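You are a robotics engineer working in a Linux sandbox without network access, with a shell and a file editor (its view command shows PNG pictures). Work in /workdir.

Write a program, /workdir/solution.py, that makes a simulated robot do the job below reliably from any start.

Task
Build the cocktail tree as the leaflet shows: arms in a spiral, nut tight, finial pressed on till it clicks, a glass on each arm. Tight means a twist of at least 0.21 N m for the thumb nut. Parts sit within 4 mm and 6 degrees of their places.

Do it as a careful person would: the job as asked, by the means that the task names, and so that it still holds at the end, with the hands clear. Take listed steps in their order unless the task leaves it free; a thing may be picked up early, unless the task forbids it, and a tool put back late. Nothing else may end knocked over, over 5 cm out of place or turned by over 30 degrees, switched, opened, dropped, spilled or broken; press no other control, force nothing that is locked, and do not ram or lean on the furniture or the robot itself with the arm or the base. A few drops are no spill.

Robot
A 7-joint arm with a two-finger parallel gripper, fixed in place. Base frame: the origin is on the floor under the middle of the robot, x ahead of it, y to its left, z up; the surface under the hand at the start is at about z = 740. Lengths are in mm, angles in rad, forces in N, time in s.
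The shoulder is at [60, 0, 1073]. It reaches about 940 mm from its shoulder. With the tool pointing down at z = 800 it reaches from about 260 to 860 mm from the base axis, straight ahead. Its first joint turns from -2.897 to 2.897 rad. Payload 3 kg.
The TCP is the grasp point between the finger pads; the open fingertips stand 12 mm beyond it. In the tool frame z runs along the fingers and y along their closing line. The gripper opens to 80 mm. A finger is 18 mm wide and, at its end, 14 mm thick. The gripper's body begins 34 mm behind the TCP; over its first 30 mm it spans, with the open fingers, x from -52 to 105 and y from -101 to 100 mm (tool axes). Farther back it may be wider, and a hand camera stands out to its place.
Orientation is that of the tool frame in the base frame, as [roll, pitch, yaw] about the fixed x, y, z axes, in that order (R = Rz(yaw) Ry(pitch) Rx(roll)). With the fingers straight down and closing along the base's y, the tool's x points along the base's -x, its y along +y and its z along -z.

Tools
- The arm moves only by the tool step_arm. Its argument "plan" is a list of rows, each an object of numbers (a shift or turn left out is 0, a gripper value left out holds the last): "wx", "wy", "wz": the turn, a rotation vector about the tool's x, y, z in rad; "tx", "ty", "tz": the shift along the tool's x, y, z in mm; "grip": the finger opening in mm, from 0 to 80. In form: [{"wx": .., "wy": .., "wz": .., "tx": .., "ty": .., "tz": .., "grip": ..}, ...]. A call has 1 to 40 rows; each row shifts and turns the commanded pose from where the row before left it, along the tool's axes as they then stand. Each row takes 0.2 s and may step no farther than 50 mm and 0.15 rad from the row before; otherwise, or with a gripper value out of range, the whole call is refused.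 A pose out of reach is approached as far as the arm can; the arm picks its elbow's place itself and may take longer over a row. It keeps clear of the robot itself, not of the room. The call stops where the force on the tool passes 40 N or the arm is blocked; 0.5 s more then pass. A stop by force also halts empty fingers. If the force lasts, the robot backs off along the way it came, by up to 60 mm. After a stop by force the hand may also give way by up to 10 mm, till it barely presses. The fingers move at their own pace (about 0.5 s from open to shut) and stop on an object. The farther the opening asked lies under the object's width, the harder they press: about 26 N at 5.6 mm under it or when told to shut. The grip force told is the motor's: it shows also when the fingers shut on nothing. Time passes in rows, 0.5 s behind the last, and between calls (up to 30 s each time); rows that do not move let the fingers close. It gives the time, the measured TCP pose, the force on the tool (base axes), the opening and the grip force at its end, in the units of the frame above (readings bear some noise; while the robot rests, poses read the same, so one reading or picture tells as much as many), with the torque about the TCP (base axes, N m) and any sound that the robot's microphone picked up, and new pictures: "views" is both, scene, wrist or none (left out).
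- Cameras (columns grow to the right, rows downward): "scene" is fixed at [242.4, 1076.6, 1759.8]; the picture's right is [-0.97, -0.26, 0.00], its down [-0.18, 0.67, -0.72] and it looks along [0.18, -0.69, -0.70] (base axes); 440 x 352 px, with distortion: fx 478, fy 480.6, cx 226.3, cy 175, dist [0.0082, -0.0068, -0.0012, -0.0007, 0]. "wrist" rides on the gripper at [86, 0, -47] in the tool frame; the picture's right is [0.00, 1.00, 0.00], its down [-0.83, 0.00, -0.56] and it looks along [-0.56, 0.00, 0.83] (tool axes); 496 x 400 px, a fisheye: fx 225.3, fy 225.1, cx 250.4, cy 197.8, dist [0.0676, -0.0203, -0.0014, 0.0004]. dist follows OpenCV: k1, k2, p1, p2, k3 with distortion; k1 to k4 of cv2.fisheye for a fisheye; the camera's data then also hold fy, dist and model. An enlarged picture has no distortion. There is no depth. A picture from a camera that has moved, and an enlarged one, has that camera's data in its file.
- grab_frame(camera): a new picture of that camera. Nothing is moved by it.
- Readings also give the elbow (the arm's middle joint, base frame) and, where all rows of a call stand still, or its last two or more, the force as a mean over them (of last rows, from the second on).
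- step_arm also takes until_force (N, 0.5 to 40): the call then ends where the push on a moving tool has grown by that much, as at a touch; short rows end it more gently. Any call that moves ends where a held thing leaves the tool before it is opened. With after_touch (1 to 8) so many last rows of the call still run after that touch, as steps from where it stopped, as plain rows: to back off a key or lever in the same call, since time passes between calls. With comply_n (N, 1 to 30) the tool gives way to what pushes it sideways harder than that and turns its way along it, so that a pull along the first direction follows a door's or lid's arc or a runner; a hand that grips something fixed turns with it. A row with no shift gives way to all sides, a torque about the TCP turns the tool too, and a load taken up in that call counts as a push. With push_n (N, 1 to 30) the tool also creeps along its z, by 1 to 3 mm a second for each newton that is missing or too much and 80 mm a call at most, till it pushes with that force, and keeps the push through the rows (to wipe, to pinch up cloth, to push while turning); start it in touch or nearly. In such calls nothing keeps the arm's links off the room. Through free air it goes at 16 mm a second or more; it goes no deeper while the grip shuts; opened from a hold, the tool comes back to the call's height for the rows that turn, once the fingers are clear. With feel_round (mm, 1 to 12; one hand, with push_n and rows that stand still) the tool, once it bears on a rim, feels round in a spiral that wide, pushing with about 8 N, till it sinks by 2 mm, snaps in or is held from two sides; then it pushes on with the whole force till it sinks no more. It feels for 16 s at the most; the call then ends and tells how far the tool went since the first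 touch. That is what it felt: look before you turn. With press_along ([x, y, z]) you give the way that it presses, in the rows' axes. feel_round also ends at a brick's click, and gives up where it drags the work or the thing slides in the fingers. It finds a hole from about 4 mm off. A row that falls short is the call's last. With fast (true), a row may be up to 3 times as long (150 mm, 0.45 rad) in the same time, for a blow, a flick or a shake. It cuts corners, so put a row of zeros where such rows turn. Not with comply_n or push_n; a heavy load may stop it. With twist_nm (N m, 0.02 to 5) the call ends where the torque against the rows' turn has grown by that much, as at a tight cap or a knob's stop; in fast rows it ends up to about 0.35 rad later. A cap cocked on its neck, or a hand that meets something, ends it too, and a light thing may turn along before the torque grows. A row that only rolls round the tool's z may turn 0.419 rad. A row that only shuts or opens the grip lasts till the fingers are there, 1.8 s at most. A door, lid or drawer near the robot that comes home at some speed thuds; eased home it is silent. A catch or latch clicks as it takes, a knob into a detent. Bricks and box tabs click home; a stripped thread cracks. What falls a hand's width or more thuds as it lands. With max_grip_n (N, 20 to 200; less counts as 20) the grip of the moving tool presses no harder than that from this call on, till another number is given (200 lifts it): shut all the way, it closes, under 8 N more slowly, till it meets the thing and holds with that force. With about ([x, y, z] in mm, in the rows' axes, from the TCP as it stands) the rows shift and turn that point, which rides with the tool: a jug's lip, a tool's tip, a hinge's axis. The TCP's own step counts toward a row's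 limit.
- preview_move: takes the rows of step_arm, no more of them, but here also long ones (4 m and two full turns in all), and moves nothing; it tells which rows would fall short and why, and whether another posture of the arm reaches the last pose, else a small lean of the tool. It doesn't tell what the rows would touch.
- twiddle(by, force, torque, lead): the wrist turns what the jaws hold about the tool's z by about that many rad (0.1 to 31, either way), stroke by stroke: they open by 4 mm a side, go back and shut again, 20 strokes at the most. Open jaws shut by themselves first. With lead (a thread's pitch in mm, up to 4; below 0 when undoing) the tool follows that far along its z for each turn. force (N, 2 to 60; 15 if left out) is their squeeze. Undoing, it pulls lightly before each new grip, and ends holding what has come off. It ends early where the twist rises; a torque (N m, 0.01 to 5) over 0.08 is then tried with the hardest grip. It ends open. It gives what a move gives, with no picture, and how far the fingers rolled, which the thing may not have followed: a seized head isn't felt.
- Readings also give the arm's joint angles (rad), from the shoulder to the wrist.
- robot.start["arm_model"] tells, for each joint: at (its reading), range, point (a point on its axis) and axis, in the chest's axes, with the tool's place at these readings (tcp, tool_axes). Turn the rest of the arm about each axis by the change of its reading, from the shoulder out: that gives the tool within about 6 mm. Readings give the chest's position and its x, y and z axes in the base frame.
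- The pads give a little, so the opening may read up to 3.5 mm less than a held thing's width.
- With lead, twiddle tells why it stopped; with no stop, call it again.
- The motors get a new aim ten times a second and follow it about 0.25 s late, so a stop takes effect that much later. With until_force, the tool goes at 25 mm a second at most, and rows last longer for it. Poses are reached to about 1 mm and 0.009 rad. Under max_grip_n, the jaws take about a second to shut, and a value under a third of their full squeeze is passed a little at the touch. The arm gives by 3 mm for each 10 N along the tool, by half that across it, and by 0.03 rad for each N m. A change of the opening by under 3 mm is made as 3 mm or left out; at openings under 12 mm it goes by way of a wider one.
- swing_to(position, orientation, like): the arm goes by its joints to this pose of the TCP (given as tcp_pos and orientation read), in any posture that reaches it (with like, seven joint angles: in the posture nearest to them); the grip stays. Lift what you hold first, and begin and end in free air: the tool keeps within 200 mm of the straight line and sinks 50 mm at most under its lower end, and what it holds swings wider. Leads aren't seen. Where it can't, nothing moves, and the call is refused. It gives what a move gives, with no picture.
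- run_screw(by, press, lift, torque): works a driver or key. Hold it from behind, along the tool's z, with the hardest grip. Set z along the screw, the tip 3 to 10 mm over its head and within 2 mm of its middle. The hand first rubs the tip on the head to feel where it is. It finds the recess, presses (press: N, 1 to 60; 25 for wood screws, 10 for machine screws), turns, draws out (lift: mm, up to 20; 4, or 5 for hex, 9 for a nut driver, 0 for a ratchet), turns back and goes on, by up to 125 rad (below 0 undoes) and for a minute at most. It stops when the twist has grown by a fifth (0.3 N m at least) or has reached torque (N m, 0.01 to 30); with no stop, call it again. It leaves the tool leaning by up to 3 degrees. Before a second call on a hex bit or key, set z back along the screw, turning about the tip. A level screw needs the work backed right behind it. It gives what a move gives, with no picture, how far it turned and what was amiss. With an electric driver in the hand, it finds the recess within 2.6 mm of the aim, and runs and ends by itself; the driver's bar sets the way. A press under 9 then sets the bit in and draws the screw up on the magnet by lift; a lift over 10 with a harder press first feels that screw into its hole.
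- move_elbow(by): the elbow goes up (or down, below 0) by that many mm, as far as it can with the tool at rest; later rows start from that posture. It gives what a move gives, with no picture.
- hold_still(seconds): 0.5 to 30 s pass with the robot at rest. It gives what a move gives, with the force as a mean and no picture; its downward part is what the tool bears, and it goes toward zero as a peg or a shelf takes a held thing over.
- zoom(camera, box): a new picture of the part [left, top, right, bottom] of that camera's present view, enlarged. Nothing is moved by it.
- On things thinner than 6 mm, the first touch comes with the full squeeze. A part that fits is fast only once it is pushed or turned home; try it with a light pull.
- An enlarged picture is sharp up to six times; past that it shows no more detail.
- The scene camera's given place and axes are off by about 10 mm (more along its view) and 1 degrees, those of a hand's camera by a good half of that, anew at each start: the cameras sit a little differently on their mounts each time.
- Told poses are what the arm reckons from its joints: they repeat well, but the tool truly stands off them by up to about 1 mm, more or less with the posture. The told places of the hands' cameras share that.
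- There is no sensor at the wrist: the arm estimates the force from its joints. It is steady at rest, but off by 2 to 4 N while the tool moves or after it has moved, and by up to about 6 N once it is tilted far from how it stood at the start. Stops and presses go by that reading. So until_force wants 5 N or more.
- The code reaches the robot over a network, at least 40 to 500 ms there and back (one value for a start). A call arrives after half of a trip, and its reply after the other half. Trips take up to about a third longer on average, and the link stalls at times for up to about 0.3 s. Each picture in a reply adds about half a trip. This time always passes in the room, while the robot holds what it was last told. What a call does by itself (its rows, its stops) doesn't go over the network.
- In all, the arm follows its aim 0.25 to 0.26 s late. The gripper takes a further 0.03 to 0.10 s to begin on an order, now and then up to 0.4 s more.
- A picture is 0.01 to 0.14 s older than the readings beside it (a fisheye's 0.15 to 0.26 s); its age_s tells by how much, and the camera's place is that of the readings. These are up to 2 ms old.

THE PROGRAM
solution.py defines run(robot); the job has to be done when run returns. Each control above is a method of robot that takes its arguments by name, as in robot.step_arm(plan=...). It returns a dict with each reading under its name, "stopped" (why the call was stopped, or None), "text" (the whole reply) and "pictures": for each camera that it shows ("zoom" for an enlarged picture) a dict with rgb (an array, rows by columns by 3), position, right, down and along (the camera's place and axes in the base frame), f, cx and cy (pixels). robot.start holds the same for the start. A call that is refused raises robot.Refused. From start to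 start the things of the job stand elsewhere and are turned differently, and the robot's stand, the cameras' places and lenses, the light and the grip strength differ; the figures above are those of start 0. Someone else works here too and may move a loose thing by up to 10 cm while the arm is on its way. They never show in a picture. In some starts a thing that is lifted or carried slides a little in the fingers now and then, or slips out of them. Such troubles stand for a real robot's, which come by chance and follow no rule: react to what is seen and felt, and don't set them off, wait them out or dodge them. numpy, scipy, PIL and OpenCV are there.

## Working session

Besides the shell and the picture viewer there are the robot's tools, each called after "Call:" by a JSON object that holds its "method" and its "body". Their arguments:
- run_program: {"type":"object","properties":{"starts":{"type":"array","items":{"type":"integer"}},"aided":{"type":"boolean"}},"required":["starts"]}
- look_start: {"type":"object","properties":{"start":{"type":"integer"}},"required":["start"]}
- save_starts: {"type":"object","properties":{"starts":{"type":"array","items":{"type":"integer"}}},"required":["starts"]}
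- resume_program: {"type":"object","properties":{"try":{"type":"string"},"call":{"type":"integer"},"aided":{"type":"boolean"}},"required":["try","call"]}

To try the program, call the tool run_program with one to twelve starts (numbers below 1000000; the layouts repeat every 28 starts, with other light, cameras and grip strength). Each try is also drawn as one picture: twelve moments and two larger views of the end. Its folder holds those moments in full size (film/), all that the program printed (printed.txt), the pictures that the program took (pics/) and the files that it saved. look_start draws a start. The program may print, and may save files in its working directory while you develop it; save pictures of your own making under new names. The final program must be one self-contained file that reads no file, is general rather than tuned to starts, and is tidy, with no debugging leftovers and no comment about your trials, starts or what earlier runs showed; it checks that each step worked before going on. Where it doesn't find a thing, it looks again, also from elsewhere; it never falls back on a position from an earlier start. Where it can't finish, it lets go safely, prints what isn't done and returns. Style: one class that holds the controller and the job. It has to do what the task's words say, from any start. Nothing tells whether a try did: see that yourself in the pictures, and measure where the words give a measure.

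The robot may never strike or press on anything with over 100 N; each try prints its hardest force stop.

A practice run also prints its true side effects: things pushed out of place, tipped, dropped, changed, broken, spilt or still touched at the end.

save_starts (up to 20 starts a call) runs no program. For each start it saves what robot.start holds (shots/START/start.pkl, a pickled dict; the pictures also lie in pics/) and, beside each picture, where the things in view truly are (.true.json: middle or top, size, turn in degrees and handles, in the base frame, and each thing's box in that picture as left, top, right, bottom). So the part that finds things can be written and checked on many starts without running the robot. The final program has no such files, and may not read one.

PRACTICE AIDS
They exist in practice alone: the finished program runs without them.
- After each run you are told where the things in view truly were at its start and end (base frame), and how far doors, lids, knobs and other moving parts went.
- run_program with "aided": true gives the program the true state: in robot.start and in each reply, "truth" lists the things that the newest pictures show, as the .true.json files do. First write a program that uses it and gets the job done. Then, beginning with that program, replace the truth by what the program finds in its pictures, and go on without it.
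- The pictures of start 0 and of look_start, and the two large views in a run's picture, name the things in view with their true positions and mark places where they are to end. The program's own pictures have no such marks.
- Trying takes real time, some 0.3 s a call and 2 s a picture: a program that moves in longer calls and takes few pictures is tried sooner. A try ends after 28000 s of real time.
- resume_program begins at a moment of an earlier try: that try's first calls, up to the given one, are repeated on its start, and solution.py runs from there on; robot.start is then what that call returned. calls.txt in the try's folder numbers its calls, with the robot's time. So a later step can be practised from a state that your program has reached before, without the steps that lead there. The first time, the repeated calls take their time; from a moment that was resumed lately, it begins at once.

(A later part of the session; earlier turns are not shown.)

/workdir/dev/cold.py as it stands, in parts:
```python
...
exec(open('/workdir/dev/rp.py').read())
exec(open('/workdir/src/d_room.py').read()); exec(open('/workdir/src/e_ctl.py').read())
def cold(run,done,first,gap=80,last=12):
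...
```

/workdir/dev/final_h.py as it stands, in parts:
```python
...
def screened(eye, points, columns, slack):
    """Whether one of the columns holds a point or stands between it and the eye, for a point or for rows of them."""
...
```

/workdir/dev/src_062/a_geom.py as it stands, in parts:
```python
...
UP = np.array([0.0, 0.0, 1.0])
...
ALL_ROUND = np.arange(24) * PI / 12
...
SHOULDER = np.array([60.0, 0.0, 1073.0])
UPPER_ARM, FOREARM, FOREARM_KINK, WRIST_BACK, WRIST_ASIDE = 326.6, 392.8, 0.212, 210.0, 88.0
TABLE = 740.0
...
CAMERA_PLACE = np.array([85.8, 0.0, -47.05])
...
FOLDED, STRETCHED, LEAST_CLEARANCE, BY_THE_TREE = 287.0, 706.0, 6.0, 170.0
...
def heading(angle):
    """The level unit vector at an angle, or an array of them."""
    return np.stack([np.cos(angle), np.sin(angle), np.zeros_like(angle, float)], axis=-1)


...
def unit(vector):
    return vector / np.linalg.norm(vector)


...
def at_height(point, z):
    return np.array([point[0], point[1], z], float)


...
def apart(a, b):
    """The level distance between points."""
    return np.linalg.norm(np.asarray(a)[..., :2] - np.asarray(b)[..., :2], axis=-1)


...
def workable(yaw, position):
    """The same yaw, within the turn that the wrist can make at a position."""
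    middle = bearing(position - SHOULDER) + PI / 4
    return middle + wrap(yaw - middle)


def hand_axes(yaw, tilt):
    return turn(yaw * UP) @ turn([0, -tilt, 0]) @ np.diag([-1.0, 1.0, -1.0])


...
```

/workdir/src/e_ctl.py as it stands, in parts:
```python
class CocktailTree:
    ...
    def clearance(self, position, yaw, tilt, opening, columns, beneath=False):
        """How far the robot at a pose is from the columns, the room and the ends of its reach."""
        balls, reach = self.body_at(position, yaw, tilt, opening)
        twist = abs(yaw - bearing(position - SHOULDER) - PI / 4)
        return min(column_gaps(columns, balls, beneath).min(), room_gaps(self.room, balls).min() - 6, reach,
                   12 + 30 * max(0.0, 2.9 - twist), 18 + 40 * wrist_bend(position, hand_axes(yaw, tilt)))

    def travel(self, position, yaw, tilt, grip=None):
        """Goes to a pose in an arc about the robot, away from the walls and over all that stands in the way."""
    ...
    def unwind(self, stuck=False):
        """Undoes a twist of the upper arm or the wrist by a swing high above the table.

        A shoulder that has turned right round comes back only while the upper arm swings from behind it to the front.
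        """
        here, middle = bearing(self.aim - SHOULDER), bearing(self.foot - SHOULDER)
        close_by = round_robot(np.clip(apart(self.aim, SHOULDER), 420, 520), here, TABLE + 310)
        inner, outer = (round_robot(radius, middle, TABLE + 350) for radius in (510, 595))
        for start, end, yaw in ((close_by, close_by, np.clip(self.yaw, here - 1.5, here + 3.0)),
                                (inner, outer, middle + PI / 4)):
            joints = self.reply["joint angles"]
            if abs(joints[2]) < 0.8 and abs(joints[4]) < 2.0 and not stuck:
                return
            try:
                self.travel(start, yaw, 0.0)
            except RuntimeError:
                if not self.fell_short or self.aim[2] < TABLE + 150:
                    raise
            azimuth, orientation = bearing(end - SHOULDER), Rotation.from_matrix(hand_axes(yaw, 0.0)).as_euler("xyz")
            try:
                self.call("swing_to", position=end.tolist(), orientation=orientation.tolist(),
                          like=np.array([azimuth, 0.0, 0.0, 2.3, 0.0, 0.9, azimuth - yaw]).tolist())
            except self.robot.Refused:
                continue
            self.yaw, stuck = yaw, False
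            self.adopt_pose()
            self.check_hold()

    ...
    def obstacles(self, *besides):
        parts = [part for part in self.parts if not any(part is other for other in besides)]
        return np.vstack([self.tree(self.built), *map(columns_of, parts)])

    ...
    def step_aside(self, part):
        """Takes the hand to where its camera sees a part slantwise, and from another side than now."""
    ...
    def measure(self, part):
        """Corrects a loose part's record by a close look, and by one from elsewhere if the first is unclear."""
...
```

```bash
cd /workdir; sed -n 420,900p src/e_ctl.py
```

```text
        return grasp if grasp.opening or grasp.tow else self.best_grasp(part, columns, True, sideways, hook=False)

    def plan_grasp(self, part, ignored=None):
        columns = self.obstacles(part, ignored)
        grasp = self.best_grasp(part, columns)
        for sideways in (False, True)[:1 + self.by_the_tree(part)]:
            if grasp.clearance < LEAST_CLEARANCE:
                grasp = max(grasp, self.spare_grasp(part, columns, sideways), key=lambda option: option.clearance)
        return grasp

    def by_the_tree(self, part):
        return bool(apart(columns_of(part), self.foot).min() < BY_THE_TREE)

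    def choose(self, kind):
        """The next part of a kind: one that the tree will soon overhang, else the nearest that lies handily."""
        self.search(kind)
        for part in self.loose(kind):
            grasp = self.plan_grasp(part) if self.by_the_tree(part) else self.best_grasp(part, self.obstacles(part))
            if grasp.clearance >= LEAST_CLEARANCE:
                return part
        return max(self.loose(kind), key=lambda part: min(self.plan_grasp(part).clearance, 15))

    def usable_grasp(self, part):
        grasp = self.plan_grasp(part)
        if grasp.clearance < 0:
            self.doubted.append(part)
            raise RuntimeError(f"the hand has no room to take the {part.kind}")
        return grasp

    def step_aside(self, part):
        """Takes the hand to where its camera sees a part slantwise, and from another side than now."""
        def sight(position, axes):
            return position + axes @ CAMERA_PLACE - part.place

        def merit(pose):
            new = sight(pose[0], hand_axes(*pose[1:]))
            change = np.linalg.norm(unit(new) - unit(sight(self.aim, self.axes)))
            return (3 * min(self.clearance(*pose, self.gap, columns), 15) + 40 * min(change, 0.55)
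                    - 25 * screened(part.place + new, part.place + 8 * UP, columns, 6.0) - abs(pose[1] - self.yaw))

        columns = self.obstacles(part)
        pose = max(((at_height(part.place - back * heading(yaw), TABLE + 115), yaw, tilt)
                    for yaw in workable(ALL_ROUND, part.place) for back, tilt in ((40, 0.0), (50, 0.3), (90, 0.4))),
                   key=merit)
        if self.clearance(*pose, self.gap, columns) > LEAST_CLEARANCE:
            self.travel(*pose)

    def measure(self, part):
        """Corrects a loose part's record by a close look, and by one from elsewhere if the first is unclear."""
        slack = 14 + BULK[part.kind][0] * (part.tipped and not part.exact)
        for again in (False, True):
            if again:
                self.step_aside(part)
            fit = locate_part(self.look_at_part(part.kind, *frame_of(part), slack), part)
            confirms = part.exact and fit.tipped == part.tipped and apart(fit.place, part.place) < 3
            if fit.share >= LEAST_SHARE[part.kind] - 0.12 * confirms:
                vars(part).update(vars(new_part(part.kind, fit.place, fit.angle, tipped=fit.tipped, exact=True)))
                return
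        part.score, part.exact = 0.0, False
        self.doubted.append(part)
        raise RuntimeError(f"the {part.kind} is not where it seemed")

    def head_for(self, position, grasp):
        """Travels to a place with the hand set for a grasp; if it does not get there, that grasp loses favour."""
        try:
            self.travel(position, grasp.yaw, grasp.tilt, grip=grasp.opening)
        except RuntimeError:
            self.balked.append(grasp)
            raise

    def reach_for(self, part):
        """Brings the hand close to a part, looking on the way; gives the part as it now lies, and its grasp."""
        self.unwind()
        grasp = self.usable_grasp(part)
        self.head_for(at_height(grasp.position + grasp.hover, TABLE + 175), grasp)
        self.take_stock()
        near = [other for other in self.parts if other.kind == part.kind and apart(other.place, part.place) < 125]
        if not near:
            raise RuntimeError(f"the {part.kind} is no longer there")
        part = min(near, key=lambda other: apart(other.place, part.place))
        grasp = self.usable_grasp(part)
        for looks_left in (3, 2, 1, 0):
            self.head_for(grasp.position + grasp.hover, grasp)
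            if looks_left:
                self.measure(part)
                grasp = self.usable_grasp(part)
            turned = np.hypot(grasp.yaw - self.yaw, grasp.tilt - self.tilt)
            if turned < 0.35 and np.linalg.norm(grasp.position + grasp.hover - self.aim) < 25:
                break
        return part, grasp

    def close_in(self, part, grasp):
        near = grasp.position + 4 * UP
        self.move(grasp.position + grasp.hover, grasp.yaw, grasp.tilt, grip=grasp.opening)
        self.move(near, step=5.0, until_force=8)
        if np.linalg.norm(self.aim - near) > 1.5 or not self.move(self.aim + grasp.position - self.tcp, until_force=10):
            self.doubted += [part] * any(apart(other.position, grasp.position) < 15 for other in self.balked)
            self.balked.append(grasp)
            raise RuntimeError("the fingers met something on their way in")

    def pinch(self, part, grasp):
        self.set_grip(0)
        width = self.gap if grasp.spare else GRIPS[part.kind].width
        if self.gap < EMPTY_GAP or abs(self.gap - width) > 4:
            self.set_grip(grasp.opening)
            raise RuntimeError(f"the fingers missed the {part.kind}")
        tool = read_axes(self.reply)
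        origin, axes = frame_of(part)
        self.held = Record(kind=part.kind, angle=part.angle - self.yaw, width=min(self.gap, width + 1), grasp=grasp,
                           tipped=part.tipped * grasp.spare, astray=part.tipped or grasp.spare,
                           origin=(origin - self.tcp) @ tool * [1, grasp.spare, 1], axes=tool.T @ axes)
        self.parts = [other for other in self.parts if other is not part]

    def grab(self, part, grasp):
        """Takes a part; a hand that goes in under the arms backs out again, with the part or without."""
        try:
            self.close_in(part, grasp)
            self.pinch(part, grasp)
        finally:
            if grasp.hover[:2].any():
                self.move(grasp.position + grasp.hover, step=15.0)

    def draw_out(self):
        """Draws the held part from under the tree's arms, so that it can be lifted."""
        load = placed(self.load(), self.aim, self.axes)
        if column_gaps(self.tree(self.built)[1:], load).min() < 5:
            short = ARM_SPAN + CUP_RADIUS + 10 - apart(load, self.foot).min()
            self.move(self.aim + short * heading(bearing(self.aim - self.foot)) + 3 * UP, step=15.0, until_force=15)

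    def check_hold(self):
        """A gap that narrows under the grip tells that the part has shifted in the fingers, or has left them."""
        if self.held is None:
            return
        least = max(self.held.width - 5, EMPTY_GAP)
        if self.gap <= least or self.reply["grip_force"] < 8:
            self.set_grip(0)
        if self.gap > least:
            return
        if self.gap > EMPTY_GAP:
            self.held.width = self.gap
            self.regrip()
        kind, self.held = self.held.kind, None
        raise RuntimeError(f"the {kind} slipped out of the fingers")

    def release(self, opening):
        self.set_grip(opening)
        self.held = None

    def open_spots(self, near):
        """Places on the table where the hand has room to work, the best first."""
        room = self.room
        grid = np.mgrid[room.low[0] + 70:room.high[0] - 140:25, room.low[1] + 140:room.high[1] - 140:25, :1]
        spots = room.origin + grid.reshape(3, -1).T @ room.axes.T
        spots = spots[(np.abs(apart(spots, SHOULDER) - 520) < 170) & (apart(spots, self.foot) > 240)]
        balls = np.column_stack([spots, np.zeros(len(spots))])
        free = np.minimum(column_gaps(self.obstacles(), balls), room_gaps(room, balls) - 40)
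        return spots[np.argsort(0.1 * apart(spots, near) - free.clip(None, 130))]

    def resting_pose(self, spot, yaw):
        """The hand pose that has the held part on the table: as it lay, or righted as far as the camera allows."""
        held = self.held
        finial = held.kind == "finial"
        righted = np.clip(self.holding_pose(spot, yaw)[2] - finial * LYING["finial", 0].tip, -0.9, 0.9)
        as_it_lay = held.tipped or (finial and held.grasp.spare)
        for tilt in np.arange(held.grasp.tilt if as_it_lay else righted, -1.0, -0.03):
            axes = hand_axes(yaw, tilt)
            height = max(fingertip_height(tilt), -placed(self.load(), 0, axes)[:, 2].min() - 1)
            if tilt < 0 or placed(HAND, height * UP, axes)[:, 2].min() > 7:
                break
        along = LYING[held.kind, held.tipped].along if held.tipped else 0.0
        return at_height(spot - axes @ (held.origin + along * held.axes[:, 2]), TABLE + height), yaw, tilt

    def put_down(self):
        """Sets the held part on an open spot, turned so that it is easy to take."""
        held, columns = self.held, self.obstacles()
        crowded = self.crowded(held.kind, columns)
        options = []
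        for spot, aside in product(self.open_spots(self.aim)[:100], (1.0, -1.0, 0.0, 2.0, -2.0)):
            angle = bearing(SHOULDER - spot) + aside
            part = new_part(held.kind, spot, angle, tipped=held.tipped, score=0.9, exact=True)
            pose = self.resting_pose(spot, workable(angle - held.angle, spot))
            clearance = self.clearance(*pose, held.grasp.opening, columns)
            options.append((min(clearance, self.best_grasp(part, crowded).clearance), part, pose))
            if options[-1][0] > 18:
                break
        _, part, (position, yaw, tilt) = max(options, key=lambda option: option[0])
        self.travel(position + 45 * UP, yaw, tilt)
        self.lower_to(position[2], 6.0)
        self.release(held.grasp.opening)
        self.rise(70)
        self.parts.append(part)

    def drag(self, arm, grasp):
        """Hooks the shut fingers into an arm's cup and draws it along the grasp's tow."""
        self.close_in(arm, grasp)
        self.parts = [other for other in self.parts if other is not arm]
        offset = self.aim - grasp.position
        self.follow([(position + offset, *angles) for position, *angles in grasp.tow], step=12.0, until_force=15)
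        self.move(self.aim - 5 * unit(at_height(grasp.tow[-1][0] - grasp.position, 0)))
        self.rise(160)
        self.take_stock()

    def shift(self, part, grasp):
        """Brings a part that is under the hand to a handier place."""
        if grasp.opening:
            self.grab(part, grasp)
            self.draw_out()
            self.put_down()
        else:
            self.drag(part, grasp)

    def unblock(self, part):
        """Shifts the neighbour that is most in the way of taking a part."""
        options = [(min(self.plan_grasp(other).clearance, self.plan_grasp(part, other).clearance), other)
                   for other in self.parts if other is not part and apart(other.place, part.place) < 240]
        clearance, other = max(options, key=lambda option: option[0], default=(-np.inf, None))
        if clearance > max(self.plan_grasp(part).clearance + 1, 0):
            self.shift(*self.reach_for(other))

    def take(self, kind):
        """Gets a part of a kind into the hand, first shifting it if it lies awkwardly."""
        for _ in range(6):
            part = self.choose(kind)
            if self.plan_grasp(part).clearance < LEAST_CLEARANCE:
                self.unblock(part)
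            part, grasp = self.reach_for(part)
            if not grasp.spare and not part.tipped:
                return self.grab(part, grasp)
            self.shift(part, grasp)
        raise RuntimeError(f"the {kind} cannot be brought to a handy place")

    def make_room(self):
        """Shifts the parts that the growing tree would put out of the hand's reach."""
        for kind in GRIPS:
            turns = [i for i, step in enumerate(STEPS) if step[0] == kind]
            for part, index in zip(self.loose(kind), turns):
                if kind == "finial" and apart(part.place, self.foot) < 260:
                    part, _ = self.reach_for(part)
                now, later = (max(self.best_grasp(part, self.tree(STEPS[:count]), spare).clearance
                                  for spare in (False, True)) for count in (0, index))
                if later < min(14, now - 1):
                    self.shift(*self.reach_for(part))

    # -------------------------------------------------------- building the tree

    def held_frame(self):
        tool = read_axes(self.reply)
        return self.tcp + tool @ self.held.origin, tool @ self.held.axes

    def look_in_hand(self):
        """Measures how the part sits between the fingers; one that sits badly is to be taken anew."""
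        held = self.held
        origin, axes = self.held_frame()
        view = self.look_at_part(held.kind, origin, axes, 12)
        ranges, lever = {"arm": ([5, 0.8, 6, 0.01, 0.12, 0.015], 50),
                         "finial": ([3, 0.8, 6, 0.13, 0.12, 0], 20)}.get(held.kind, ([3, 0.8, 6, 0.02, 0.12, 0], 20))
        fit = locate([view], OUTLINES[held.kind], origin, axes, ranges, 1.2, lever)
        if fit.share < 0.72:
            wide = locate([view], OUTLINES[held.kind], origin, axes, np.array(ranges) * [3, 1, 3, 1, 3, 1], 1.8, lever)
            fit = wide if wide.share > fit.share + 0.08 else fit
        if fit.share >= LEAST_SHARE[held.kind]:
            tool = read_axes(self.reply)
            held.origin, held.axes = (fit.origin - self.tcp) @ tool, tool.T @ fit.axes
        low, high = GRIPS[held.kind].leans
        cocked = held.kind == "finial" and abs(held.axes[1, 2]) > 0.05
        if cocked or fit.share < LEAST_SHARE[held.kind] or not low < self.holding_pose(self.foot, 0.0)[2] < high:
            self.regrip()

    def regrip(self):
        self.held.astray = True
        raise RuntimeError(f"the {self.held.kind} sits badly in the fingers")

    def holding_pose(self, origin, yaw):
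        """The hand pose that has the held part upright at a place; an arm takes its turn from yaw too."""
        tilt = np.arctan2(-self.held.axes[0, 2], -self.held.axes[2, 2])
        if self.held.kind == "arm":
            yaw -= wrap(bearing(hand_axes(0.0, tilt) @ self.held.axes[:, 0]) - PI)
        return origin - hand_axes(yaw, tilt) @ self.held.origin, yaw, tilt

    def align(self, origin, yaw):
        """Brings the held part upright to a place close by."""
        self.settle(*self.holding_pose(origin, yaw), self.held.origin)

    def sink(self, z, force):
        """Lowers the held part to a height or a touch; gives how far above that height it is."""
        self.lower_to(self.aim[2] + z - self.held_frame()[0][2], force)
        self.check_hold()
        return self.held_frame()[0][2] - z

    def threaded(self, z, force):
        """Lowers the held part along the pole, and gives the height at which it is then seen."""
        self.sink(z, force)
        self.look_in_hand()
        return self.held_frame()[0][2]

    def over_stud(self, yaw):
        """Measures the stud's place with the hand turned as it will be there, and brings the part over it."""
        position, turned, tilt = self.holding_pose(self.foot + (STUD_TOP + 28) * UP, yaw)
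        self.bring_camera(self.foot, 15, position[2], turned, tilt)
        view = self.look_closely((self.foot + STUD_TOP * UP, 16))
        fit = locate([view], stud_outline, self.foot, LEVEL, [6, 6, 0.2, 0, 0, 0], 0.4)
        if fit.share < 0.58:
            self.refind_tree()
            raise RuntimeError("the stud is not where it was")
        self.foot = at_height(fit.origin, TABLE)
        self.at_tree = True
        self.move(*self.holding_pose(self.foot + (STUD_TOP + 28) * UP, yaw))
        self.check_hold()
        self.look_in_hand()
        self.align(self.foot + (STUD_TOP + 4) * UP, yaw)

    def let_go(self, opening):
        self.release(opening)
        self.rise(60)

    def fit_arm(self, seat):
        yaw = workable(seat.angle + PI, self.foot)
        self.over_stud(yaw)
        if self.threaded(TABLE + STUD_FOOT + 3, 8.0) > TABLE + STUD_FOOT + 12:
            raise RuntimeError("the arm's hub caught on the stud")
        self.align(self.foot + (STUD_FOOT + 3) * UP, yaw)
        if self.threaded(max(TABLE + HEX_TOP - 7, seat.place[2] + 1), 10.0) > TABLE + HEX_TOP - 1.5:
            raise RuntimeError("the arm's hub caught on the pole")
        for _ in range(3):
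            if self.sink(min(seat.place[2] + 0.5, self.held_frame()[0][2]), 12.0) < 4:
                break
            self.look_in_hand()
            self.align(at_height(self.foot, self.held_frame()[0][2] + 1), yaw)
        self.let_go(GRIPS["arm"].opening)

    def fit_spacer(self, _seat):
        """Threads the spacer on until the stud is close under the hand's body, and lets it slide down the pole."""
        self.over_stud(bearing(self.foot - SHOULDER))
        self.lower_to(TABLE + STUD_TOP - 29.5, 10.0)
        self.check_hold()
        if self.held_frame()[0][2] > TABLE + STUD_FOOT + 3:
            raise RuntimeError("the spacer caught on the stud")
        self.let_go(GRIPS["spacer"].opening)

    def fit_nut(self, seat):
        self.over_stud(bearing(self.foot - SHOULDER))
        if self.sink(seat.place[2] + 4, 7.0) > 9:
            raise RuntimeError("the nut caught on the stud")
        self.let_go(GRIPS["nut"].opening)

    def tighten(self, seat, nut):
        """Runs the nut down the stud until it stands the twist, and sees that it is home."""
        grip, yaw = GRIPS["nut"], bearing(self.foot - SHOULDER)
        position = at_height(nut.origin, max(nut.origin[2], seat.place[2]) + grip.height)
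        self.travel(position + 60 * UP, yaw, 0.0, grip=grip.opening)
        self.settle(position, yaw, 0.0)
        for _ in range(4):
            stopped = self.call("twiddle", by=17, force=15, torque=NUT_TORQUE, lead=THREAD_PITCH)["stopped"]
            self.adopt_pose()
            if stopped:
                break
        self.move(at_height(self.aim, seat.place[2] + grip.height))
        tight = any(self.twist_stood() >= NUT_TIGHT for _ in range(3))
        self.let_go(grip.opening)
        nut = self.find_on_tree(seat)
        if not tight or nut is None or nut.origin[2] > seat.place[2] + 3:
            raise RuntimeError("the nut is not tight yet")

    def twist_stood(self):
        """The twist that the nut stands under the hardest grip, told against the open hand's readings."""
        def torque():
            self.follow([(self.aim, self.yaw - 0.025, 0.0)] * 4)
            return self.reply["moment"][2]

        self.set_grip(GRIPS["nut"].opening)
        free = np.mean([torque() for _ in range(3)])
        self.set_grip(0)
        return np.mean([torque() for _ in range(6)]) - free

    def roomiest_yaw(self, origin, opening, columns):
        """The yaw at which the hand is clearest of the columns while it has its part at a place."""
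        def room(yaw):
            return self.clearance(*self.holding_pose(origin, yaw), opening, columns)

        yaw = max(workable(ALL_ROUND, origin), key=lambda yaw: min(room(yaw), 22) - abs(yaw - self.yaw))
        if room(yaw) < LEAST_CLEARANCE / 2:
            self.regrip()
        return yaw

    def fit_finial(self, seat):
        """Sets the finial's neck on the stud, feeling about if it catches, and presses it down."""
        home, opening = seat.place[2] + BALL_RADIUS, GRIPS["finial"].opening
        above = self.foot + (STUD_TOP + NECK_END) * UP
        yaw = self.roomiest_yaw(at_height(self.foot, home), opening, self.tree_arms())
        self.travel(*self.holding_pose(above + 22 * UP, yaw))
        self.at_tree, self.clicked = True, False
        for ahead, aside in ((0, 0), (1.5, 0), (-1.5, 0), (0, 1.5), (0, -1.5)):
            self.look_in_hand()
            self.align(above + ahead * heading(yaw) + aside * heading(yaw + PI / 2) + 4 * UP, yaw)
            if self.sink(home - 2, 8.0) < 6:
                break
            self.rise(8)
        else:
            self.refind_tree()
            raise RuntimeError("the finial caught on the stud")
        if not self.clicked:
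            self.sink(home - 12, 24.0)
        self.let_go(opening)

    def press_home(self, finial):
        """Presses the finial from above with the shut fingertips."""
        yaw, top = bearing(self.foot - SHOULDER), finial.origin + (BALL_RADIUS + 12) * UP
        self.travel(top + 30 * UP, yaw, 0.0, grip=0)
        self.settle(top + 12 * UP, yaw, 0.0)
        self.lower_to(top[2] - 16, 32.0)
        self.rise(50)
        if not self.clicked:
            self.draw_off(finial)
            raise RuntimeError("the finial does not click")

    def draw_off(self, finial):
        """Takes the finial off the stud, to be set on afresh, if a light pull frees it."""
        grip, tilt = GRIPS["finial"], LYING["finial", 0].tip + GRIPS["finial"].tilts[0]
        yaw = max(workable(ALL_ROUND, self.foot),
                  key=lambda yaw: min(self.clearance(finial.origin, yaw, tilt, grip.opening, self.tree_arms()), 22)
                  - abs(yaw - self.yaw))
        self.travel(finial.origin + 60 * UP, yaw, tilt, grip=grip.opening)
        self.settle(finial.origin, yaw, tilt)
        self.set_grip(0)
        if self.rise(20, step=2.0, until_force=8):
            self.held = Record(kind="finial", angle=PI, width=grip.width, tipped=0, astray=False, origin=np.zeros(3),
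                               axes=hand_axes(PI, tilt).T, grasp=Record(opening=grip.opening, spare=False))
        else:
            self.let_go(grip.opening)

    def fit_glass(self, seat):
        yaw = self.roomiest_yaw(seat.place, 62, self.obstacles())
        self.travel(*self.holding_pose(seat.place + 62 * UP, yaw))
        view = self.look_closely((seat.place, CUP_RADIUS + 16))
        fit = locate([view], cup_outline, seat.place - CUP_FLOOR * UP, LEVEL, [10, 10, 1.5, 0.02, 0.02, 0], 1.2)
        if fit.share < 0.55:
            self.refind_tree()
            raise RuntimeError("the arm's cup is not where it should be")
        self.first_angle += wrap(bearing(fit.origin - self.foot) - seat.angle)
        floor = fit.origin + CUP_FLOOR * UP
        self.look_in_hand()
        yaw = self.roomiest_yaw(floor, 62, self.obstacles())
        self.travel(*self.holding_pose(floor + 62 * UP, yaw))
        self.at_tree = True
        self.align(floor + 14 * UP, yaw)
        if self.sink(floor[2] - 1.5, 6.0) > 6:
            raise RuntimeError("the glass caught on the cup's rim")
        self.let_go(62)

    def find_on_tree(self, seat):
        """Looks for a part on its seat, from several sides if need be; gives its fit, or None."""
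        origin = seat.place + {"finial": BALL_RADIUS, "nut": 4.0, "arm": 1.5}.get(seat.kind, 0.0) * UP
        axes = turn(seat.angle * UP)
        spin, lever = {"arm": (0.11, 50), "nut": (0.27, 15)}.get(seat.kind, (0, 25))
        for aside in (None, 0.0, 1.2, -1.2):
            if aside is not None:
                self.bring_camera(seat.place, 70, TABLE + STUD_TOP + 65, bearing(self.foot - SHOULDER) + aside, 0.0)
            view = self.look_at_part(seat.kind, origin, axes, 10)
            ranges = [2.5, 2.5, 6, 0, 0.1 * (seat.kind == "arm"), spin]
            fit = locate([view], OUTLINES[seat.kind], origin, axes, ranges, 1.3, lever)
            if fit.share > LEAST_SHARE[seat.kind] and np.linalg.norm(fit.origin - origin) < 6.5:
                return fit
        return None

    def do_step(self, kind, tier):
        """Puts a part on the tree, unless an earlier attempt has left it there, and makes it fast."""
        fit = self.find_on_tree(self.seat(kind, tier)) if self.at_tree and self.held is None else None
        if fit is None:
            self.at_tree = False
            if self.held is None:
                self.take(kind)
            getattr(self, f"fit_{kind}")(self.seat(kind, tier))
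            fit = self.find_on_tree(self.seat(kind, tier))
        if fit is None:
            self.refind_tree()
            raise RuntimeError(f"the {kind} is not on its seat")
        if kind == "arm":
            self.first_angle += wrap(bearing(fit.axes[:, 0]) - self.seat(kind, tier).angle)
        elif kind == "nut":
            self.tighten(self.seat(kind, tier), fit)
        elif kind == "finial" and not self.clicked:
```

```bash
cd /workdir; cut -c1-160 dev/c5.py | head -70; ls -la --time-style=full-iso runs | tail -22 | cut -c30-; nproc; grep -n "FOLDED\|STRETCHED\|def workable" src/*.py | head; grep -n -A8 "def workable" src/*.py
```

```text
COLD=b'gASVxgEAAAAAAABdlCgofZQojARsZW5zlH2UKIwIcG9zaXRpb26UXZQoR0B6HmZmZmZmR8BQkzMzMzMzR0CQbZmZmZmaZYwFcmlnaHSUXZQoR79aNuLrHEMtRz/wAAAAAAAAR79W8AaNuLrHZYwEZG93b
def run(robot):
    global _J
    S=pickle.loads(base64.b64decode(COLD)); r=robot.start
    st,call,k,_=min(S,key=lambda s:np.linalg.norm(s[3]-r['tcp_pos']))
    j=_J=CocktailTree.__new__(CocktailTree); vars(j).update(st); j.robot=Spy(robot,call); j.reply=r
    q=r['joint angles']; j.yaw=q[0]+q[2]-q[6]; j.adopt_pose(); L('joints',q,'elbow',r['elbow'])
    try:
        global locate_part
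        real=locate_part
        def forced(view,part):
            fit=real(view,part); again=sys._getframe(1).f_locals['again']
            L(f'LOOK {part.kind} again={again} share {fit.share:.2f} at {fit.place[:2]} tipped {fit.tipped}')
            if not again and not part.exact: fit.share=0.0
            return fit
        locate_part=forced
        if k==1: j.parts=[p for p in j.parts if p.place[0]>880]
        for _ in range(k): j.persist(j.do_step,*STEPS[len(j.built)]); print('DONE',j.built[-1])
        for kind in ('nut','finial','glass')*(k>1): j.persist(lambda: j.reach_for(j.choose(kind))); print('REACHED',kind)
    except RuntimeError as e: print('FAILED',e)
    j.persist(j.recover); j.persist(j.withdraw)
096 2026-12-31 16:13:39.704723459 +0000 060_start2867
096 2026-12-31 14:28:07.184492011 +0000 060_start2868
096 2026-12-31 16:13:51.196723879 +0000 060_start2869
096 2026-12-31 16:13:52.276723919 +0000 060_start2870
096 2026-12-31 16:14:00.232724210 +0000 060_start2871
096 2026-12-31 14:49:52.228539709 +0000 061_start2868
096 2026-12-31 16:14:04.676724372 +0000 062_start2872
096 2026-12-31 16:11:02.512717714 +0000 062_start2873
096 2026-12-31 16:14:13.896724709 +0000 062_start2874
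096 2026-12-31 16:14:19.768724924 +0000 062_start2875
096 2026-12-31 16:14:22.448725021 +0000 062_start2876
096 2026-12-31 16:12:22.680720644 +0000 062_start2877
096 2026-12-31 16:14:32.648725394 +0000 062_start2878
096 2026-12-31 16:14:37.700725579 +0000 062_start2879
096 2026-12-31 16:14:44.604725831 +0000 062_start2880
096 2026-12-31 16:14:46.724725909 +0000 062_start2881
096 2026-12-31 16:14:53.732726165 +0000 062_start2882
096 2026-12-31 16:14:56.796726277 +0000 062_start2883
096 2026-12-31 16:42:19.416786313 +0000 063_start2873
096 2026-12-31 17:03:27.348832655 +0000 064_start2877
096 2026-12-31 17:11:17.840849851 +0000 065_start2873
096 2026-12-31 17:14:54.612857774 +0000 066_start2853
2
src/a_geom.py:66:FOLDED, STRETCHED, LEAST_CLEARANCE, BY_THE_TREE = 287.0, 706.0, 6.0, 170.0
src/a_geom.py:114:def workable(yaw, position):
src/e_ctl.py:106:        reach = min(STRETCHED - spans[0], apart(position - WRIST_BACK * axes[:, 2], SHOULDER) - FOLDED)
src/a_geom.py:114:def workable(yaw, position):
src/a_geom.py-115-    """The same yaw, within the turn that the wrist can make at a position."""
src/a_geom.py-116-    middle = bearing(position - SHOULDER) + PI / 4
src/a_geom.py-117-    return middle + wrap(yaw - middle)
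src/a_geom.py-118-
src/a_geom.py-119-
src/a_geom.py-120-def hand_axes(yaw, tilt):
src/a_geom.py-121-    return turn(yaw * UP) @ turn([0, -tilt, 0]) @ np.diag([-1.0, 1.0, -1.0])
src/a_geom.py-122-
```

```bash
cd /workdir; sed -n 900,1010p src/e_ctl.py; ls runs/066_start2853; grep -n "LOOK\|REACHED\|FAILED\|DONE" runs/066_start2853/log.txt | head -40
```

```text
        elif kind == "finial" and not self.clicked:
            self.press_home(fit)
        self.at_tree = False
        self.built.append((kind, tier))

    # ---------------------------------------------------------------- the job

    def recover(self, afresh=False):
        """Draws the hand up and out of a setback, and looks at the table; afresh, it sets its part down."""
        self.adopt_pose()
        if self.foot is None:
            return
        stuck = self.fell_short
        load = 0.0 if self.held is None else self.aim[2] - self.held_frame()[0][2] + 10
        clear = TABLE + (STUD_TOP + 45 + load if apart(self.aim, self.foot) < 130 else 180)
        self.rise(max(0.0, clear - self.aim[2]))
        self.check_hold()
        if self.aim[2] > clear - 25 and (stuck or self.held is not None):
            self.unwind(stuck)
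        if self.held is not None and (self.held.astray or afresh):
            self.at_tree = False
            self.put_down()
        elif self.held is None and self.parts:
            self.take_stock()

    def persist(self, action, *arguments):
        for attempt in range(ATTEMPTS):
            try:
                if attempt:
                    self.recover(afresh=attempt % 4 == 0)
                return action(*arguments)
            except (RuntimeError, ValueError, cv2.error, self.robot.Refused) as setback:
                reason = setback
                print(f"Setback: {reason}.")
        raise RuntimeError(reason)

    def withdraw(self):
        """Sets down whatever is in the hand and draws the hand back from the table."""
        if self.held is not None:
            self.put_down()
        azimuth = bearing(self.foot - SHOULDER)
        self.travel(round_robot(380, azimuth, TABLE + 320), azimuth, 0.0, grip=80)

    def build(self):
        try:
            for action in (self.find_foot, self.calibrate, self.read_hexagon, self.survey, self.make_room):
                self.persist(action)
            for step in STEPS:
                self.persist(self.do_step, *step)
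            print("The cocktail tree is built.")
        except RuntimeError as setback:
            missing = [kind if kind in ("nut", "finial") else f"{kind} {tier + 1}"
                       for kind, tier in STEPS if (kind, tier) not in self.built]
            print(f"Stopped, as {setback}. Not done: {', '.join(missing)}.")
        if self.foot is not None:
            try:
                self.persist(self.recover)
                self.persist(self.withdraw)
            except RuntimeError as setback:
                print(f"The hand could not draw back, as {setback}.")
                if self.held is not None:
                    self.lower_to(TABLE + fingertip_height(self.tilt))
                    self.let_go(self.held.grasp.opening)


def run(robot):
    CocktailTree(robot).build()
calls.txt
film
film.png
fits
log.txt
pics
printed.txt
solution.py
state_123.pkl
state_125.pkl
state_21.pkl
state_49.pkl
state_71.pkl
state_79.pkl
6:LOOK arm again=False share 0.93 at [247.79 387.23] tipped 0
9:LOOK arm again=True share 0.89 at [247.8  387.06] tipped 0
12:LOOK arm again=False share 0.93 at [248.2  386.67] tipped 0
33:>> 49 DONE ('arm', 0)
38:LOOK spacer again=False share 0.93 at [319.35 207.88] tipped 0
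41:LOOK spacer again=True share 0.95 at [318.88 208.21] tipped 0
44:LOOK spacer again=False share 0.94 at [319.45 207.32] tipped 0
59:>> 71 DONE ('spacer', 0)
64:LOOK nut again=False share 0.97 at [367.47  81.71] tipped 0
67:LOOK nut again=True share 0.95 at [366.8   81.54] tipped 0
70:LOOK nut again=False share 0.99 at [367.66  81.26] tipped 0
71:>> 79 REACHED nut
78:LOOK finial again=False share 0.87 at [309.95 114.51] tipped 0
120:>> 123 FAILED the arm was stopped on its way
```

```bash
cd /workdir; n=$(grep -n "LOOK finial" runs/066_start2853/log.txt | head -1 | cut -d: -f1); sed -n "$((n-12)),$((n+30))p" runs/066_start2853/log.txt | cut -c1-230; cat dev/mk.py | head -60
```

```text
   fit 77 nut locate_on_end share 0.95 at [366.8   81.54 740.07] d[-1.44 -3.89  0.07] w[  0.    0.  -10.1]
LOOK nut again=True share 0.95 at [366.8   81.54] tipped 0
78 t137 travel<head_for<reach_for p[366.8, 79.9, 822.7] F[-0.3, -0.5, 1.3] Mz0.01 g50.0 e9 q[ 0.   0.8 -1.8]  
   fit 79 nut locate_on_end share 0.99 at [367.66  81.26 740.11] d[ 0.89 -0.12  0.11] w[-0.   0.   0.6]
LOOK nut again=False share 0.99 at [367.66  81.26] tipped 0
>> 79 REACHED nut
== 79 <lambda> () 13:17
80 t147 travel<head_for<reach_for p[295.0, 175.8, 915.7] F[0.3, 0.8, -1.4] Mz0.14 g54.2 e77 q[0.6 0.  2.1]  
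82 t150 travel<head_for<reach_for p[290.0, 159.0, 822.4] F[-0.1, 0.2, -0.6] Mz0.05 g60.2 e118 q[ 1.4 -0.1  2.1]  
   fit 83 ball locate_part share 0.83 at [309.95 114.61 755.94] d[-0.75  1.9   0.04] w[-0.  0.  0.]
   fit 83 finial locate_on_side share 0.84 at [309.93 114.63 755.95] d[ 0.04 -0.    0.03] w[ 0. -0. -0.]
   fit 83 finial locate_on_side share 0.87 at [309.95 114.51 755.92] d[-0.01 -0.03  0.1 ] w[-3.2 -2.1  0. ]
LOOK finial again=False share 0.87 at [309.95 114.51] tipped 0
84 t158 travel<step_aside<measure p[330.3, 74.7, 854.0] F[-1.1, 0.1, 0.3] Mz-0.06 g60.2 e-30 q[ 2.7 -2.4  0.5]  ['out of reach, approached as far as the arm can: row 26 (row 26: joint 1, 6 at its end (1 is at the shoulder); short 
>> 84 Setback: the arm was stopped on its way.
85 t159 rise<recover<_p p[328.2, 75.6, 863.8] F[-0.3, -1.1, -2.3] Mz-0.18 g60.2 e-28 q[ 2.7 -2.5  0.6]  ['out of reach, approached as far as the arm can: row 1 (row 1: joint 1, 6 at its end (1 is at the shoulder); short by 24.0 mm
87 t161 travel<unwind<reach_for p[327.5, 75.0, 867.4] F[-0.1, -0.6, -3.0] Mz-0.06 g60.2 e-26 q[ 2.7 -2.5  0.6]  ['out of reach, approached as far as the arm can: row 1 (row 1: joint 1, 6 at its end (1 is at the shoulder); short by
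>> 87 Setback: the arm was stopped on its way.
88 t162 rise<recover<_p p[326.1, 76.1, 873.9] F[0.1, -1.5, -0.1] Mz-0.14 g60.2 e-26 q[ 2.7 -2.5  0.6]  ['out of reach, approached as far as the arm can: row 1 (row 1: joint 1, 6 at its end (1 is at the shoulder); short by 20.0 mm 
90 t163 travel<unwind<reach_for p[325.4, 75.9, 877.3] F[-3.0, -0.2, -0.3] Mz-0.24 g60.2 e-25 q[ 2.7 -2.5  0.7]  ['out of reach, approached as far as the arm can: row 1 (row 1: joint 1, 6 at its end (1 is at the shoulder); short by
>> 90 Setback: the arm was stopped on its way.
91 t164 rise<recover<_p p[324.7, 75.9, 880.2] F[-1.6, -0.4, -1.0] Mz-0.16 g60.2 e-25 q[ 2.7 -2.6  0.7]  ['out of reach, approached as far as the arm can: row 1 (row 1: joint 1, 6 at its end (1 is at the shoulder); short by 40.0 mm
93 t166 travel<unwind<reach_for p[324.3, 75.7, 883.0] F[-1.6, -0.6, -0.8] Mz-0.11 g60.2 e-25 q[ 2.7 -2.6  0.7]  ['out of reach, approached as far as the arm can: row 1 (row 1: joint 1, 6 at its end (1 is at the shoulder); short by
>> 93 Setback: the arm was stopped on its way.
94 t167 rise<recover<_p p[323.5, 76.2, 884.9] F[-1.5, -1.7, -1.1] Mz-0.13 g60.2 e-24 q[ 2.7 -2.6  0.7]  ['out of reach, approached as far as the arm can: row 1 (row 1: joint 1, 6 at its end (1 is at the shoulder); short by 35.0 mm
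96 t169 travel<unwind<reach_for p[323.5, 76.2, 884.9] F[-1.4, -1.7, -1.1] Mz-0.13 g60.2 e-24 q[ 2.7 -2.6  0.7]  ['out of reach, approached as far as the arm can: row 1 (row 1: joint 1, 6 at its end (1 is at the shoulder); short by
>> 96 Setback: the arm was stopped on its way.
97 t170 rise<recover<_p p[321.2, 77.1, 884.9] F[-1.0, -1.5, 0.0] Mz-0.17 g60.2 e-24 q[ 2.7 -2.6  0.7]  ['out of reach, approached as far as the arm can: row 1 (row 1: joint 1, 6 at its end (1 is at the shoulder); short by 35.0 mm 
99 t172 travel<unwind<reach_for p[320.4, 77.3, 886.1] F[-1.0, -1.7, -0.6] Mz-0.06 g60.2 e-25 q[ 2.7 -2.6  0.7]  ['out of reach, approached as far as the arm can: row 1 (row 1: joint 1, 6 at its end (1 is at the shoulder); short by
>> 99 Setback: the arm was stopped on its way.
100 t173 rise<recover<_p p[319.3, 77.9, 886.8] F[-1.4, -1.6, -1.0] Mz-0.14 g60.2 e-24 q[ 2.7 -2.6  0.7]  ['out of reach, approached as far as the arm can: row 1 (row 1: joint 1, 6 at its end (1 is at the shoulder); short by 32.0 m
102 t175 travel<unwind<reach_for p[318.5, 77.8, 886.8] F[-1.4, -1.1, -0.6] Mz-0.03 g60.2 e-25 q[ 2.7 -2.6  0.7]  ['out of reach, approached as far as the arm can: row 1 (row 1: joint 1, 3, 6 at its end (1 is at the shoulder); shor
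>> 102 Setback: the arm was stopped on its way.
103 t176 rise<recover<_p p[317.7, 78.4, 887.7] F[-1.1, -0.8, -1.3] Mz-0.07 g60.2 e-25 q[ 2.7 -2.6  0.8]  ['out of reach, approached as far as the arm can: row 1 (row 1: joint 1, 6 at its end (1 is at the shoulder); short by 32.0 m
105 t178 travel<unwind<reach_for p[317.7, 78.5, 887.7] F[-1.1, -0.7, -1.3] Mz-0.07 g60.2 e-25 q[ 2.7 -2.6  0.8]  ['out of reach, approached as far as the arm can: row 1 (row 1: joint 1, 3, 6 at its end (1 is at the shoulder); shor
>> 105 Setback: the arm was stopped on its way.
106 t179 rise<recover<_p p[317.7, 78.5, 887.7] F[-1.1, -0.7, -1.3] Mz-0.08 g60.2 e-25 q[ 2.7 -2.6  0.8]  ['out of reach, approached as far as the arm can: row 1 (row 1: joint 1, 6 at its end (1 is at the shoulder); short by 32.0 m
108 t181 travel<unwind<reach_for p[317.7, 78.5, 887.7] F[-1.1, -0.7, -1.3] Mz-0.07 g60.2 e-25 q[ 2.7 -2.6  0.8]  ['out of reach, approached as far as the arm can: row 1 (row 1: joint 1, 3, 6 at its end (1 is at the shoulder); shor
>> 108 Setback: the arm was stopped on its way.
109 t182 rise<recover<_p p[317.7, 78.5, 887.7] F[-1.1, -0.7, -1.4] Mz-0.06 g60.2 e-25 q[ 2.7 -2.6  0.8]  ['out of reach, approached as far as the arm can: row 1 (row 1: joint 1, 6 at its end (1 is at the shoulder); short by 32.0 m
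111 t184 travel<unwind<reach_for p[317.7, 78.5, 887.7] F[-1.1, -0.7, -1.4] Mz-0.06 g60.2 e-25 q[ 2.7 -2.6  0.8]  ['out of reach, approached as far as the arm can: row 1 (row 1: joint 1, 3, 6 at its end (1 is at the shoulder); shor
>> 111 Setback: the arm was stopped on its way.
112 t185 rise<recover<_p p[317.7, 78.5, 887.7] F[-1.1, -0.7, -1.3] Mz-0.07 g60.2 e-25 q[ 2.7 -2.6  0.8]  ['out of reach, approached as far as the arm can: row 1 (row 1: joint 1, 6 at its end (1 is at the shoulder); short by 32.0 m
# usage: mk.py final | mk.py [stop=expr] [from=try:call] [custom=file] [keep=0]
import sys,base64,glob
src=''.join(open(f).read().rstrip('\n')+'\n\n\n' for f in sorted(glob.glob('/workdir/src/?_*.py'))).rstrip('\n')+'\n'
while '\n\n\n\n' in src: src=src.replace('\n\n\n\n','\n\n\n')
if sys.argv[1:]!=['final']:
    o=dict(a.split('=',1) for a in sys.argv[1:])
    src+=open('/workdir/dev/harness.py').read()+f"STOP={o.get('stop')}\nKEEP={o.get('keep',1)}\n"
    if 'from' in o:
        t,c=o['from'].split(':'); f=glob.glob(f'/workdir/runs/{t}*/state_{c}.pkl')[0]
        src+=f"CALL={c}\nSTATE={base64.b64encode(open(f,'rb').read())!r}\n"
    else: src+="STATE=None\n"
    if 'custom' in o: src+=open(o['custom']).read()
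open('/workdir/solution.py','w').write(src); compile(src,'s','exec')
```

```bash
cd /workdir; cat > /tmp/e.py <<'EOF'
import sys; sys.path.insert(0,'/workdir/dev')
p='/workdir/src/e_ctl.py'; s=open(p).read()
old=s[s.index("    def step_aside(self, part):"):s.index("    def measure(self, part):")]
new='''    def step_aside(self, part):
        """Takes the hand to where its camera sees a part slantwise, and from another side than now."""
        def sight(position, axes):
            return position + axes @ CAMERA_PLACE - part.place

        def easy(position, yaw, tilt):
            unfolded = apart(position - WRIST_BACK * hand_axes(yaw, tilt)[:, 2], SHOULDER) > FOLDED + 60
            return unfolded and abs(yaw - self.yaw) < 1.7

        def merit(pose):
            new = sight(pose[0], hand_axes(*pose[1:]))
            change = np.linalg.norm(unit(new) - unit(sight(self.aim, self.axes)))
            return (3 * min(self.clearance(*pose, self.gap, columns), 15) + 40 * min(change, 0.55)
                    - 25 * screened(part.place + new, part.place + 8 * UP, columns, 6.0) - abs(pose[1] - self.yaw))

        columns = self.obstacles(part)
        poses = [(at_height(part.place - back * heading(yaw), TABLE + 115), yaw, tilt)
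                 for yaw in workable(ALL_ROUND, part.place) for back, tilt in ((40, 0.0), (50, 0.3), (90, 0.4))]
        best = max((pose for pose in poses if easy(*pose)), key=merit, default=None)
        if best is not None and self.clearance(*best, self.gap, columns) > LEAST_CLEARANCE:
            self.unwind()
            self.travel(*best)

'''
s=s.replace(old,new)
a="if not self.fell_short or self.aim[2] < TABLE + 150:"
assert s.count(a)==1
s=s.replace(a,"if not self.fell_short or self.aim[2] < TABLE + 130:")
open(p,'w').write(s)
EOF
python3 /tmp/e.py; grep -n "GLASS_HEIGHT" src/a_geom.py | head -2; grep -n "step_aside\|LOOK" runs/065_start2873/log.txt | cut -c1-170 | head; python3 dev/mk.py keep=0 custom=dev/c5.py
```

```text
36:GLASS_HEIGHT, GLASS_RADIUS, GLASS_BORE, GLASS_BASE = 56.0, 23.5, 20.5, 17.5
40:        "finial": (24.0, 40.0), "glass": (GLASS_RADIUS, GLASS_HEIGHT)}
6:LOOK glass again=False share 0.56 at [912.8  164.74] tipped 0
7:499 t1010 travel<step_aside<measure p[866.9, 89.1, 854.5] F[1.2, 2.5, 0.5] Mz-0.12 g67.9 e-33 q[ 0.2  0.3 -1.2]  
9:LOOK glass again=True share 0.67 at [913.45 166.03] tipped 0
12:LOOK glass again=False share 0.48 at [913.01 165.66] tipped 0
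25:LOOK glass again=False share 0.75 at [747.14  27.88] tipped 0
```

Call:
{"method": "resume_program", "body": {"try": "055_start2853", "call": 21}}

```text
start 2853: the program ran to its end; ended at 195 s after 89 calls; force stops 0; side effects: none; picture: runs/067_start2853/film.png
truly, at the start (base frame, mm): tree arm middle [100.0, 696.0, 746.0], turned 87.0 degrees; banded shooter glass middle [638.0, 31.0, 768.0], turned -96.0 degrees; tree spacer middle [602.0, -122.0, 747.0], turned 131.0 degrees; tree arm middle [273.0, 343.0, 746.0], turned -61.0 degrees; banded shooter glass middle [510.0, 4.0, 768.0], turned -3.0 degrees; tree spacer middle [642.0, 171.0, 747.0], turned 36.0 degrees; tree arm middle [199.0, 511.0, 746.0], turned -142.0 degrees; banded shooter glass middle [735.0, -76.0, 768.0], turned -22.0 degrees; tree spacer middle [319.0, 208.0, 747.0], turned -63.0 degrees; tree arm middle [280.0, 772.0, 746.0], turned -85.0 degrees; banded shooter glass middle [476.0, 124.0, 768.0], turned -79.0 degrees; tree spacer middle [539.0, 173.0, 747.0], turned 77.0 degrees; tree arm middle [406.0, 706.0, 746.0], turned 21.0 degrees; banded shooter glass middle [387.0, 156.0, 768.0], turned 126.0 degrees; tree spacer middle [492.0, -88.0, 747.0], turned 110.0 degrees; tree arm middle [388.0, 566.0, 746.0], turned 63.0 degrees
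truly, at the end (base frame, mm): tree arm middle [100.0, 696.0, 746.0], turned 87.0 degrees; banded shooter glass middle [638.0, 31.0, 768.0], turned -96.0 degrees; tree spacer middle [602.0, -122.0, 747.0], turned 131.0 degrees; tree arm middle [402.0, 298.0, 774.0], turned -120.0 degrees; banded shooter glass middle [510.0, 4.0, 768.0], turned -3.0 degrees; tree spacer middle [642.0, 171.0, 747.0], turned 36.0 degrees; tree arm middle [199.0, 511.0, 746.0], turned -142.0 degrees; banded shooter glass middle [735.0, -76.0, 768.0], turned -22.0 degrees; tree spacer middle [427.0, 342.0, 790.0], turned -20.0 degrees; tree arm middle [280.0, 772.0, 746.0], turned -85.0 degrees; banded shooter glass middle [476.0, 124.0, 768.0], turned -79.0 degrees; tree spacer middle [539.0, 173.0, 747.0], turned 77.0 degrees; tree arm middle [406.0, 706.0, 746.0], turned 21.0 degrees; banded shooter glass middle [387.0, 156.0, 768.0], turned 126.0 degrees; tree spacer middle [492.0, -88.0, 747.0], turned 110.0 degrees; tree arm middle [388.0, 566.0, 746.0], turned 63.0 degrees
47 DONE ('arm', 0)
68 DONE ('spacer', 0)
76 REACHED nut
77 Setback: the arm was stopped on its way.
93 REACHED finial
106 REACHED glass
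```

```bash
cd /workdir; ls runs | tail -3; n=$(grep -n "REACHED nut" runs/067_start2853/log.txt | head -1 | cut -d: -f1); sed -n "$((n)),$((n+50))p" runs/067_start2853/log.txt | grep -v "^   fit" | cut -c1-210; grep -c "def easy" solution.py src/e_ctl.py
```

```text
065_start2873
066_start2853
067_start2853
>> 76 REACHED nut
== 76 <lambda> () 29:48
77 t138 travel<head_for<reach_for p[325.8, 186.1, 890.5] F[-0.3, 0.9, -1.7] Mz0.0 g54.2 e147 q[1.2 0.7 0.6]  ["out of reach, approached as far as the arm can: row 15 (row 15: the arm would meet the robot's body
>> 77 Setback: the arm was stopped on its way.
78 t139 rise<recover<_p p[325.8, 186.4, 891.6] F[-0.8, 1.0, -2.1] Mz-0.02 g54.2 e147 q[1.2 0.7 0.6]  ["out of reach, approached as far as the arm can: row 1 (row 1: the arm would meet the robot's body; short by
80 t141 raise_elbow<travel<unwind p[325.8, 186.4, 891.6] F[-0.9, 1.0, -2.1] Mz-0.02 g54.2 e147 q[1.2 0.7 0.6]  ['out of reach, approached as far as the arm can: row 1']
81 t142 travel<unwind<reach_for p[326.0, 186.5, 893.1] F[-0.6, 1.2, -2.1] Mz-0.02 g54.2 e148 q[1.2 0.7 0.6]  ["out of reach, approached as far as the arm can: row 1 (row 1: the arm would meet the robot's body; 
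82 t144 unwind<reach_for<<lambda> p[403.6, 240.8, 1049.9] F[-2.7, 2.2, -2.2] Mz0.01 g54.2 e2 q[0.  0.  0.9]  
83 t148 travel<head_for<reach_for p[312.8, 112.0, 915.6] F[1.3, -0.3, 0.1] Mz-0.21 g54.2 e-36 q[-0.4  0.8  0.7]  
85 t152 travel<head_for<reach_for p[308.9, 115.8, 820.5] F[0.5, -1.0, -1.5] Mz-0.16 g54.2 e-26 q[-0.6  1.2  0.2]  
LOOK finial again=False share 0.93 at [310.06 113.3 ] tipped 0
87 t157 travel<step_aside<measure p[285.4, 202.1, 855.0] F[-0.9, -0.7, -0.9] Mz0.18 g54.2 e162 q[1.4 0.3 2. ]  
88 t158 raise_elbow<travel<step_aside p[285.4, 202.0, 855.0] F[-1.1, -0.1, -0.6] Mz0.21 g54.2 e153 q[1.4 0.3 2. ]  ['out of reach, approached as far as the arm can: row 1']
LOOK finial again=True share 0.91 at [309.64 114.08] tipped 0
90 t161 raise_elbow<travel<head_for p[285.5, 202.1, 855.1] F[-1.1, 0.0, -0.6] Mz0.22 g54.2 e153 q[1.4 0.3 2. ]  ['out of reach, approached as far as the arm can: row 1']
91 t163 travel<head_for<reach_for p[310.3, 114.5, 821.0] F[-2.0, 0.5, 0.8] Mz0.04 g60.2 e173 q[1.6 1.  1.8]  
92 t164 raise_elbow<travel<head_for p[310.2, 114.3, 821.0] F[-1.9, 0.5, 0.1] Mz0.1 g60.2 e122 q[1.5 0.7 1.9]  ['out of reach, approached as far as the arm can: row 1']
LOOK finial again=False share 0.88 at [309.95 113.88] tipped 0
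>> 93 REACHED finial
== 93 <lambda> () 30:20
94 t167 raise_elbow<travel<unwind p[309.9, 114.6, 821.0] F[-1.4, -0.8, -1.0] Mz0.22 g60.2 e103 q[1.4 0.6 2. ]  ['out of reach, approached as far as the arm can: row 1']
95 t170 travel<unwind<reach_for p[442.4, 173.9, 1050.0] F[-2.3, -0.7, -0.1] Mz0.01 g60.2 e101 q[0.7 0.4 1.2]  
96 t172 unwind<reach_for<<lambda> p[441.9, 174.2, 1050.3] F[0.3, 0.9, -0.1] Mz0.1 g60.2 e14 q[0.1 0.1 1.5]  
97 t174 travel<head_for<reach_for p[384.7, 156.4, 914.7] F[-2.2, 0.1, -0.9] Mz0.17 g68.2 e41 q[ 0.4 -0.5  1.8]  
99 t177 travel<head_for<reach_for p[386.3, 156.2, 850.8] F[-0.6, 0.8, 0.7] Mz0.14 g68.2 e41 q[ 1.2 -0.8  2.1]  
LOOK glass again=False share 0.80 at [386.76 154.54] tipped 0
101 t180 travel<unwind<step_aside p[438.7, 182.6, 1049.1] F[-1.8, 0.7, -0.4] Mz-0.03 g68.2 e45 q[0.4 0.2 1.1]  
102 t182 unwind<step_aside<measure p[438.5, 181.9, 1050.5] F[0.2, 1.2, -0.5] Mz-0.05 g68.2 e3 q[0.  0.  1.2]  
103 t184 travel<step_aside<measure p[372.7, 205.4, 854.5] F[-1.4, 0.3, -1.1] Mz0.13 g68.2 e87 q[ 1.6 -0.   2.1]  
LOOK glass again=True share 0.82 at [386.75 155.48] tipped 0
105 t187 travel<head_for<reach_for p[386.5, 156.4, 850.9] F[-1.5, 1.7, -1.1] Mz0.11 g68.2 e119 q[ 1.5 -0.1  1.6]  
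LOOK glass again=False share 0.80 at [387.13 155.28] tipped 0
>> 106 REACHED glass
== 106 recover () 30:38
107 t188 rise<recover<_p p[385.9, 156.8, 919.6] F[-1.2, -0.2, -2.8] Mz0.08 g68.2 e123 q[1.  0.1 1.4]  
== 108 withdraw () 30:39
solution.py:1
src/e_ctl.py:1
```

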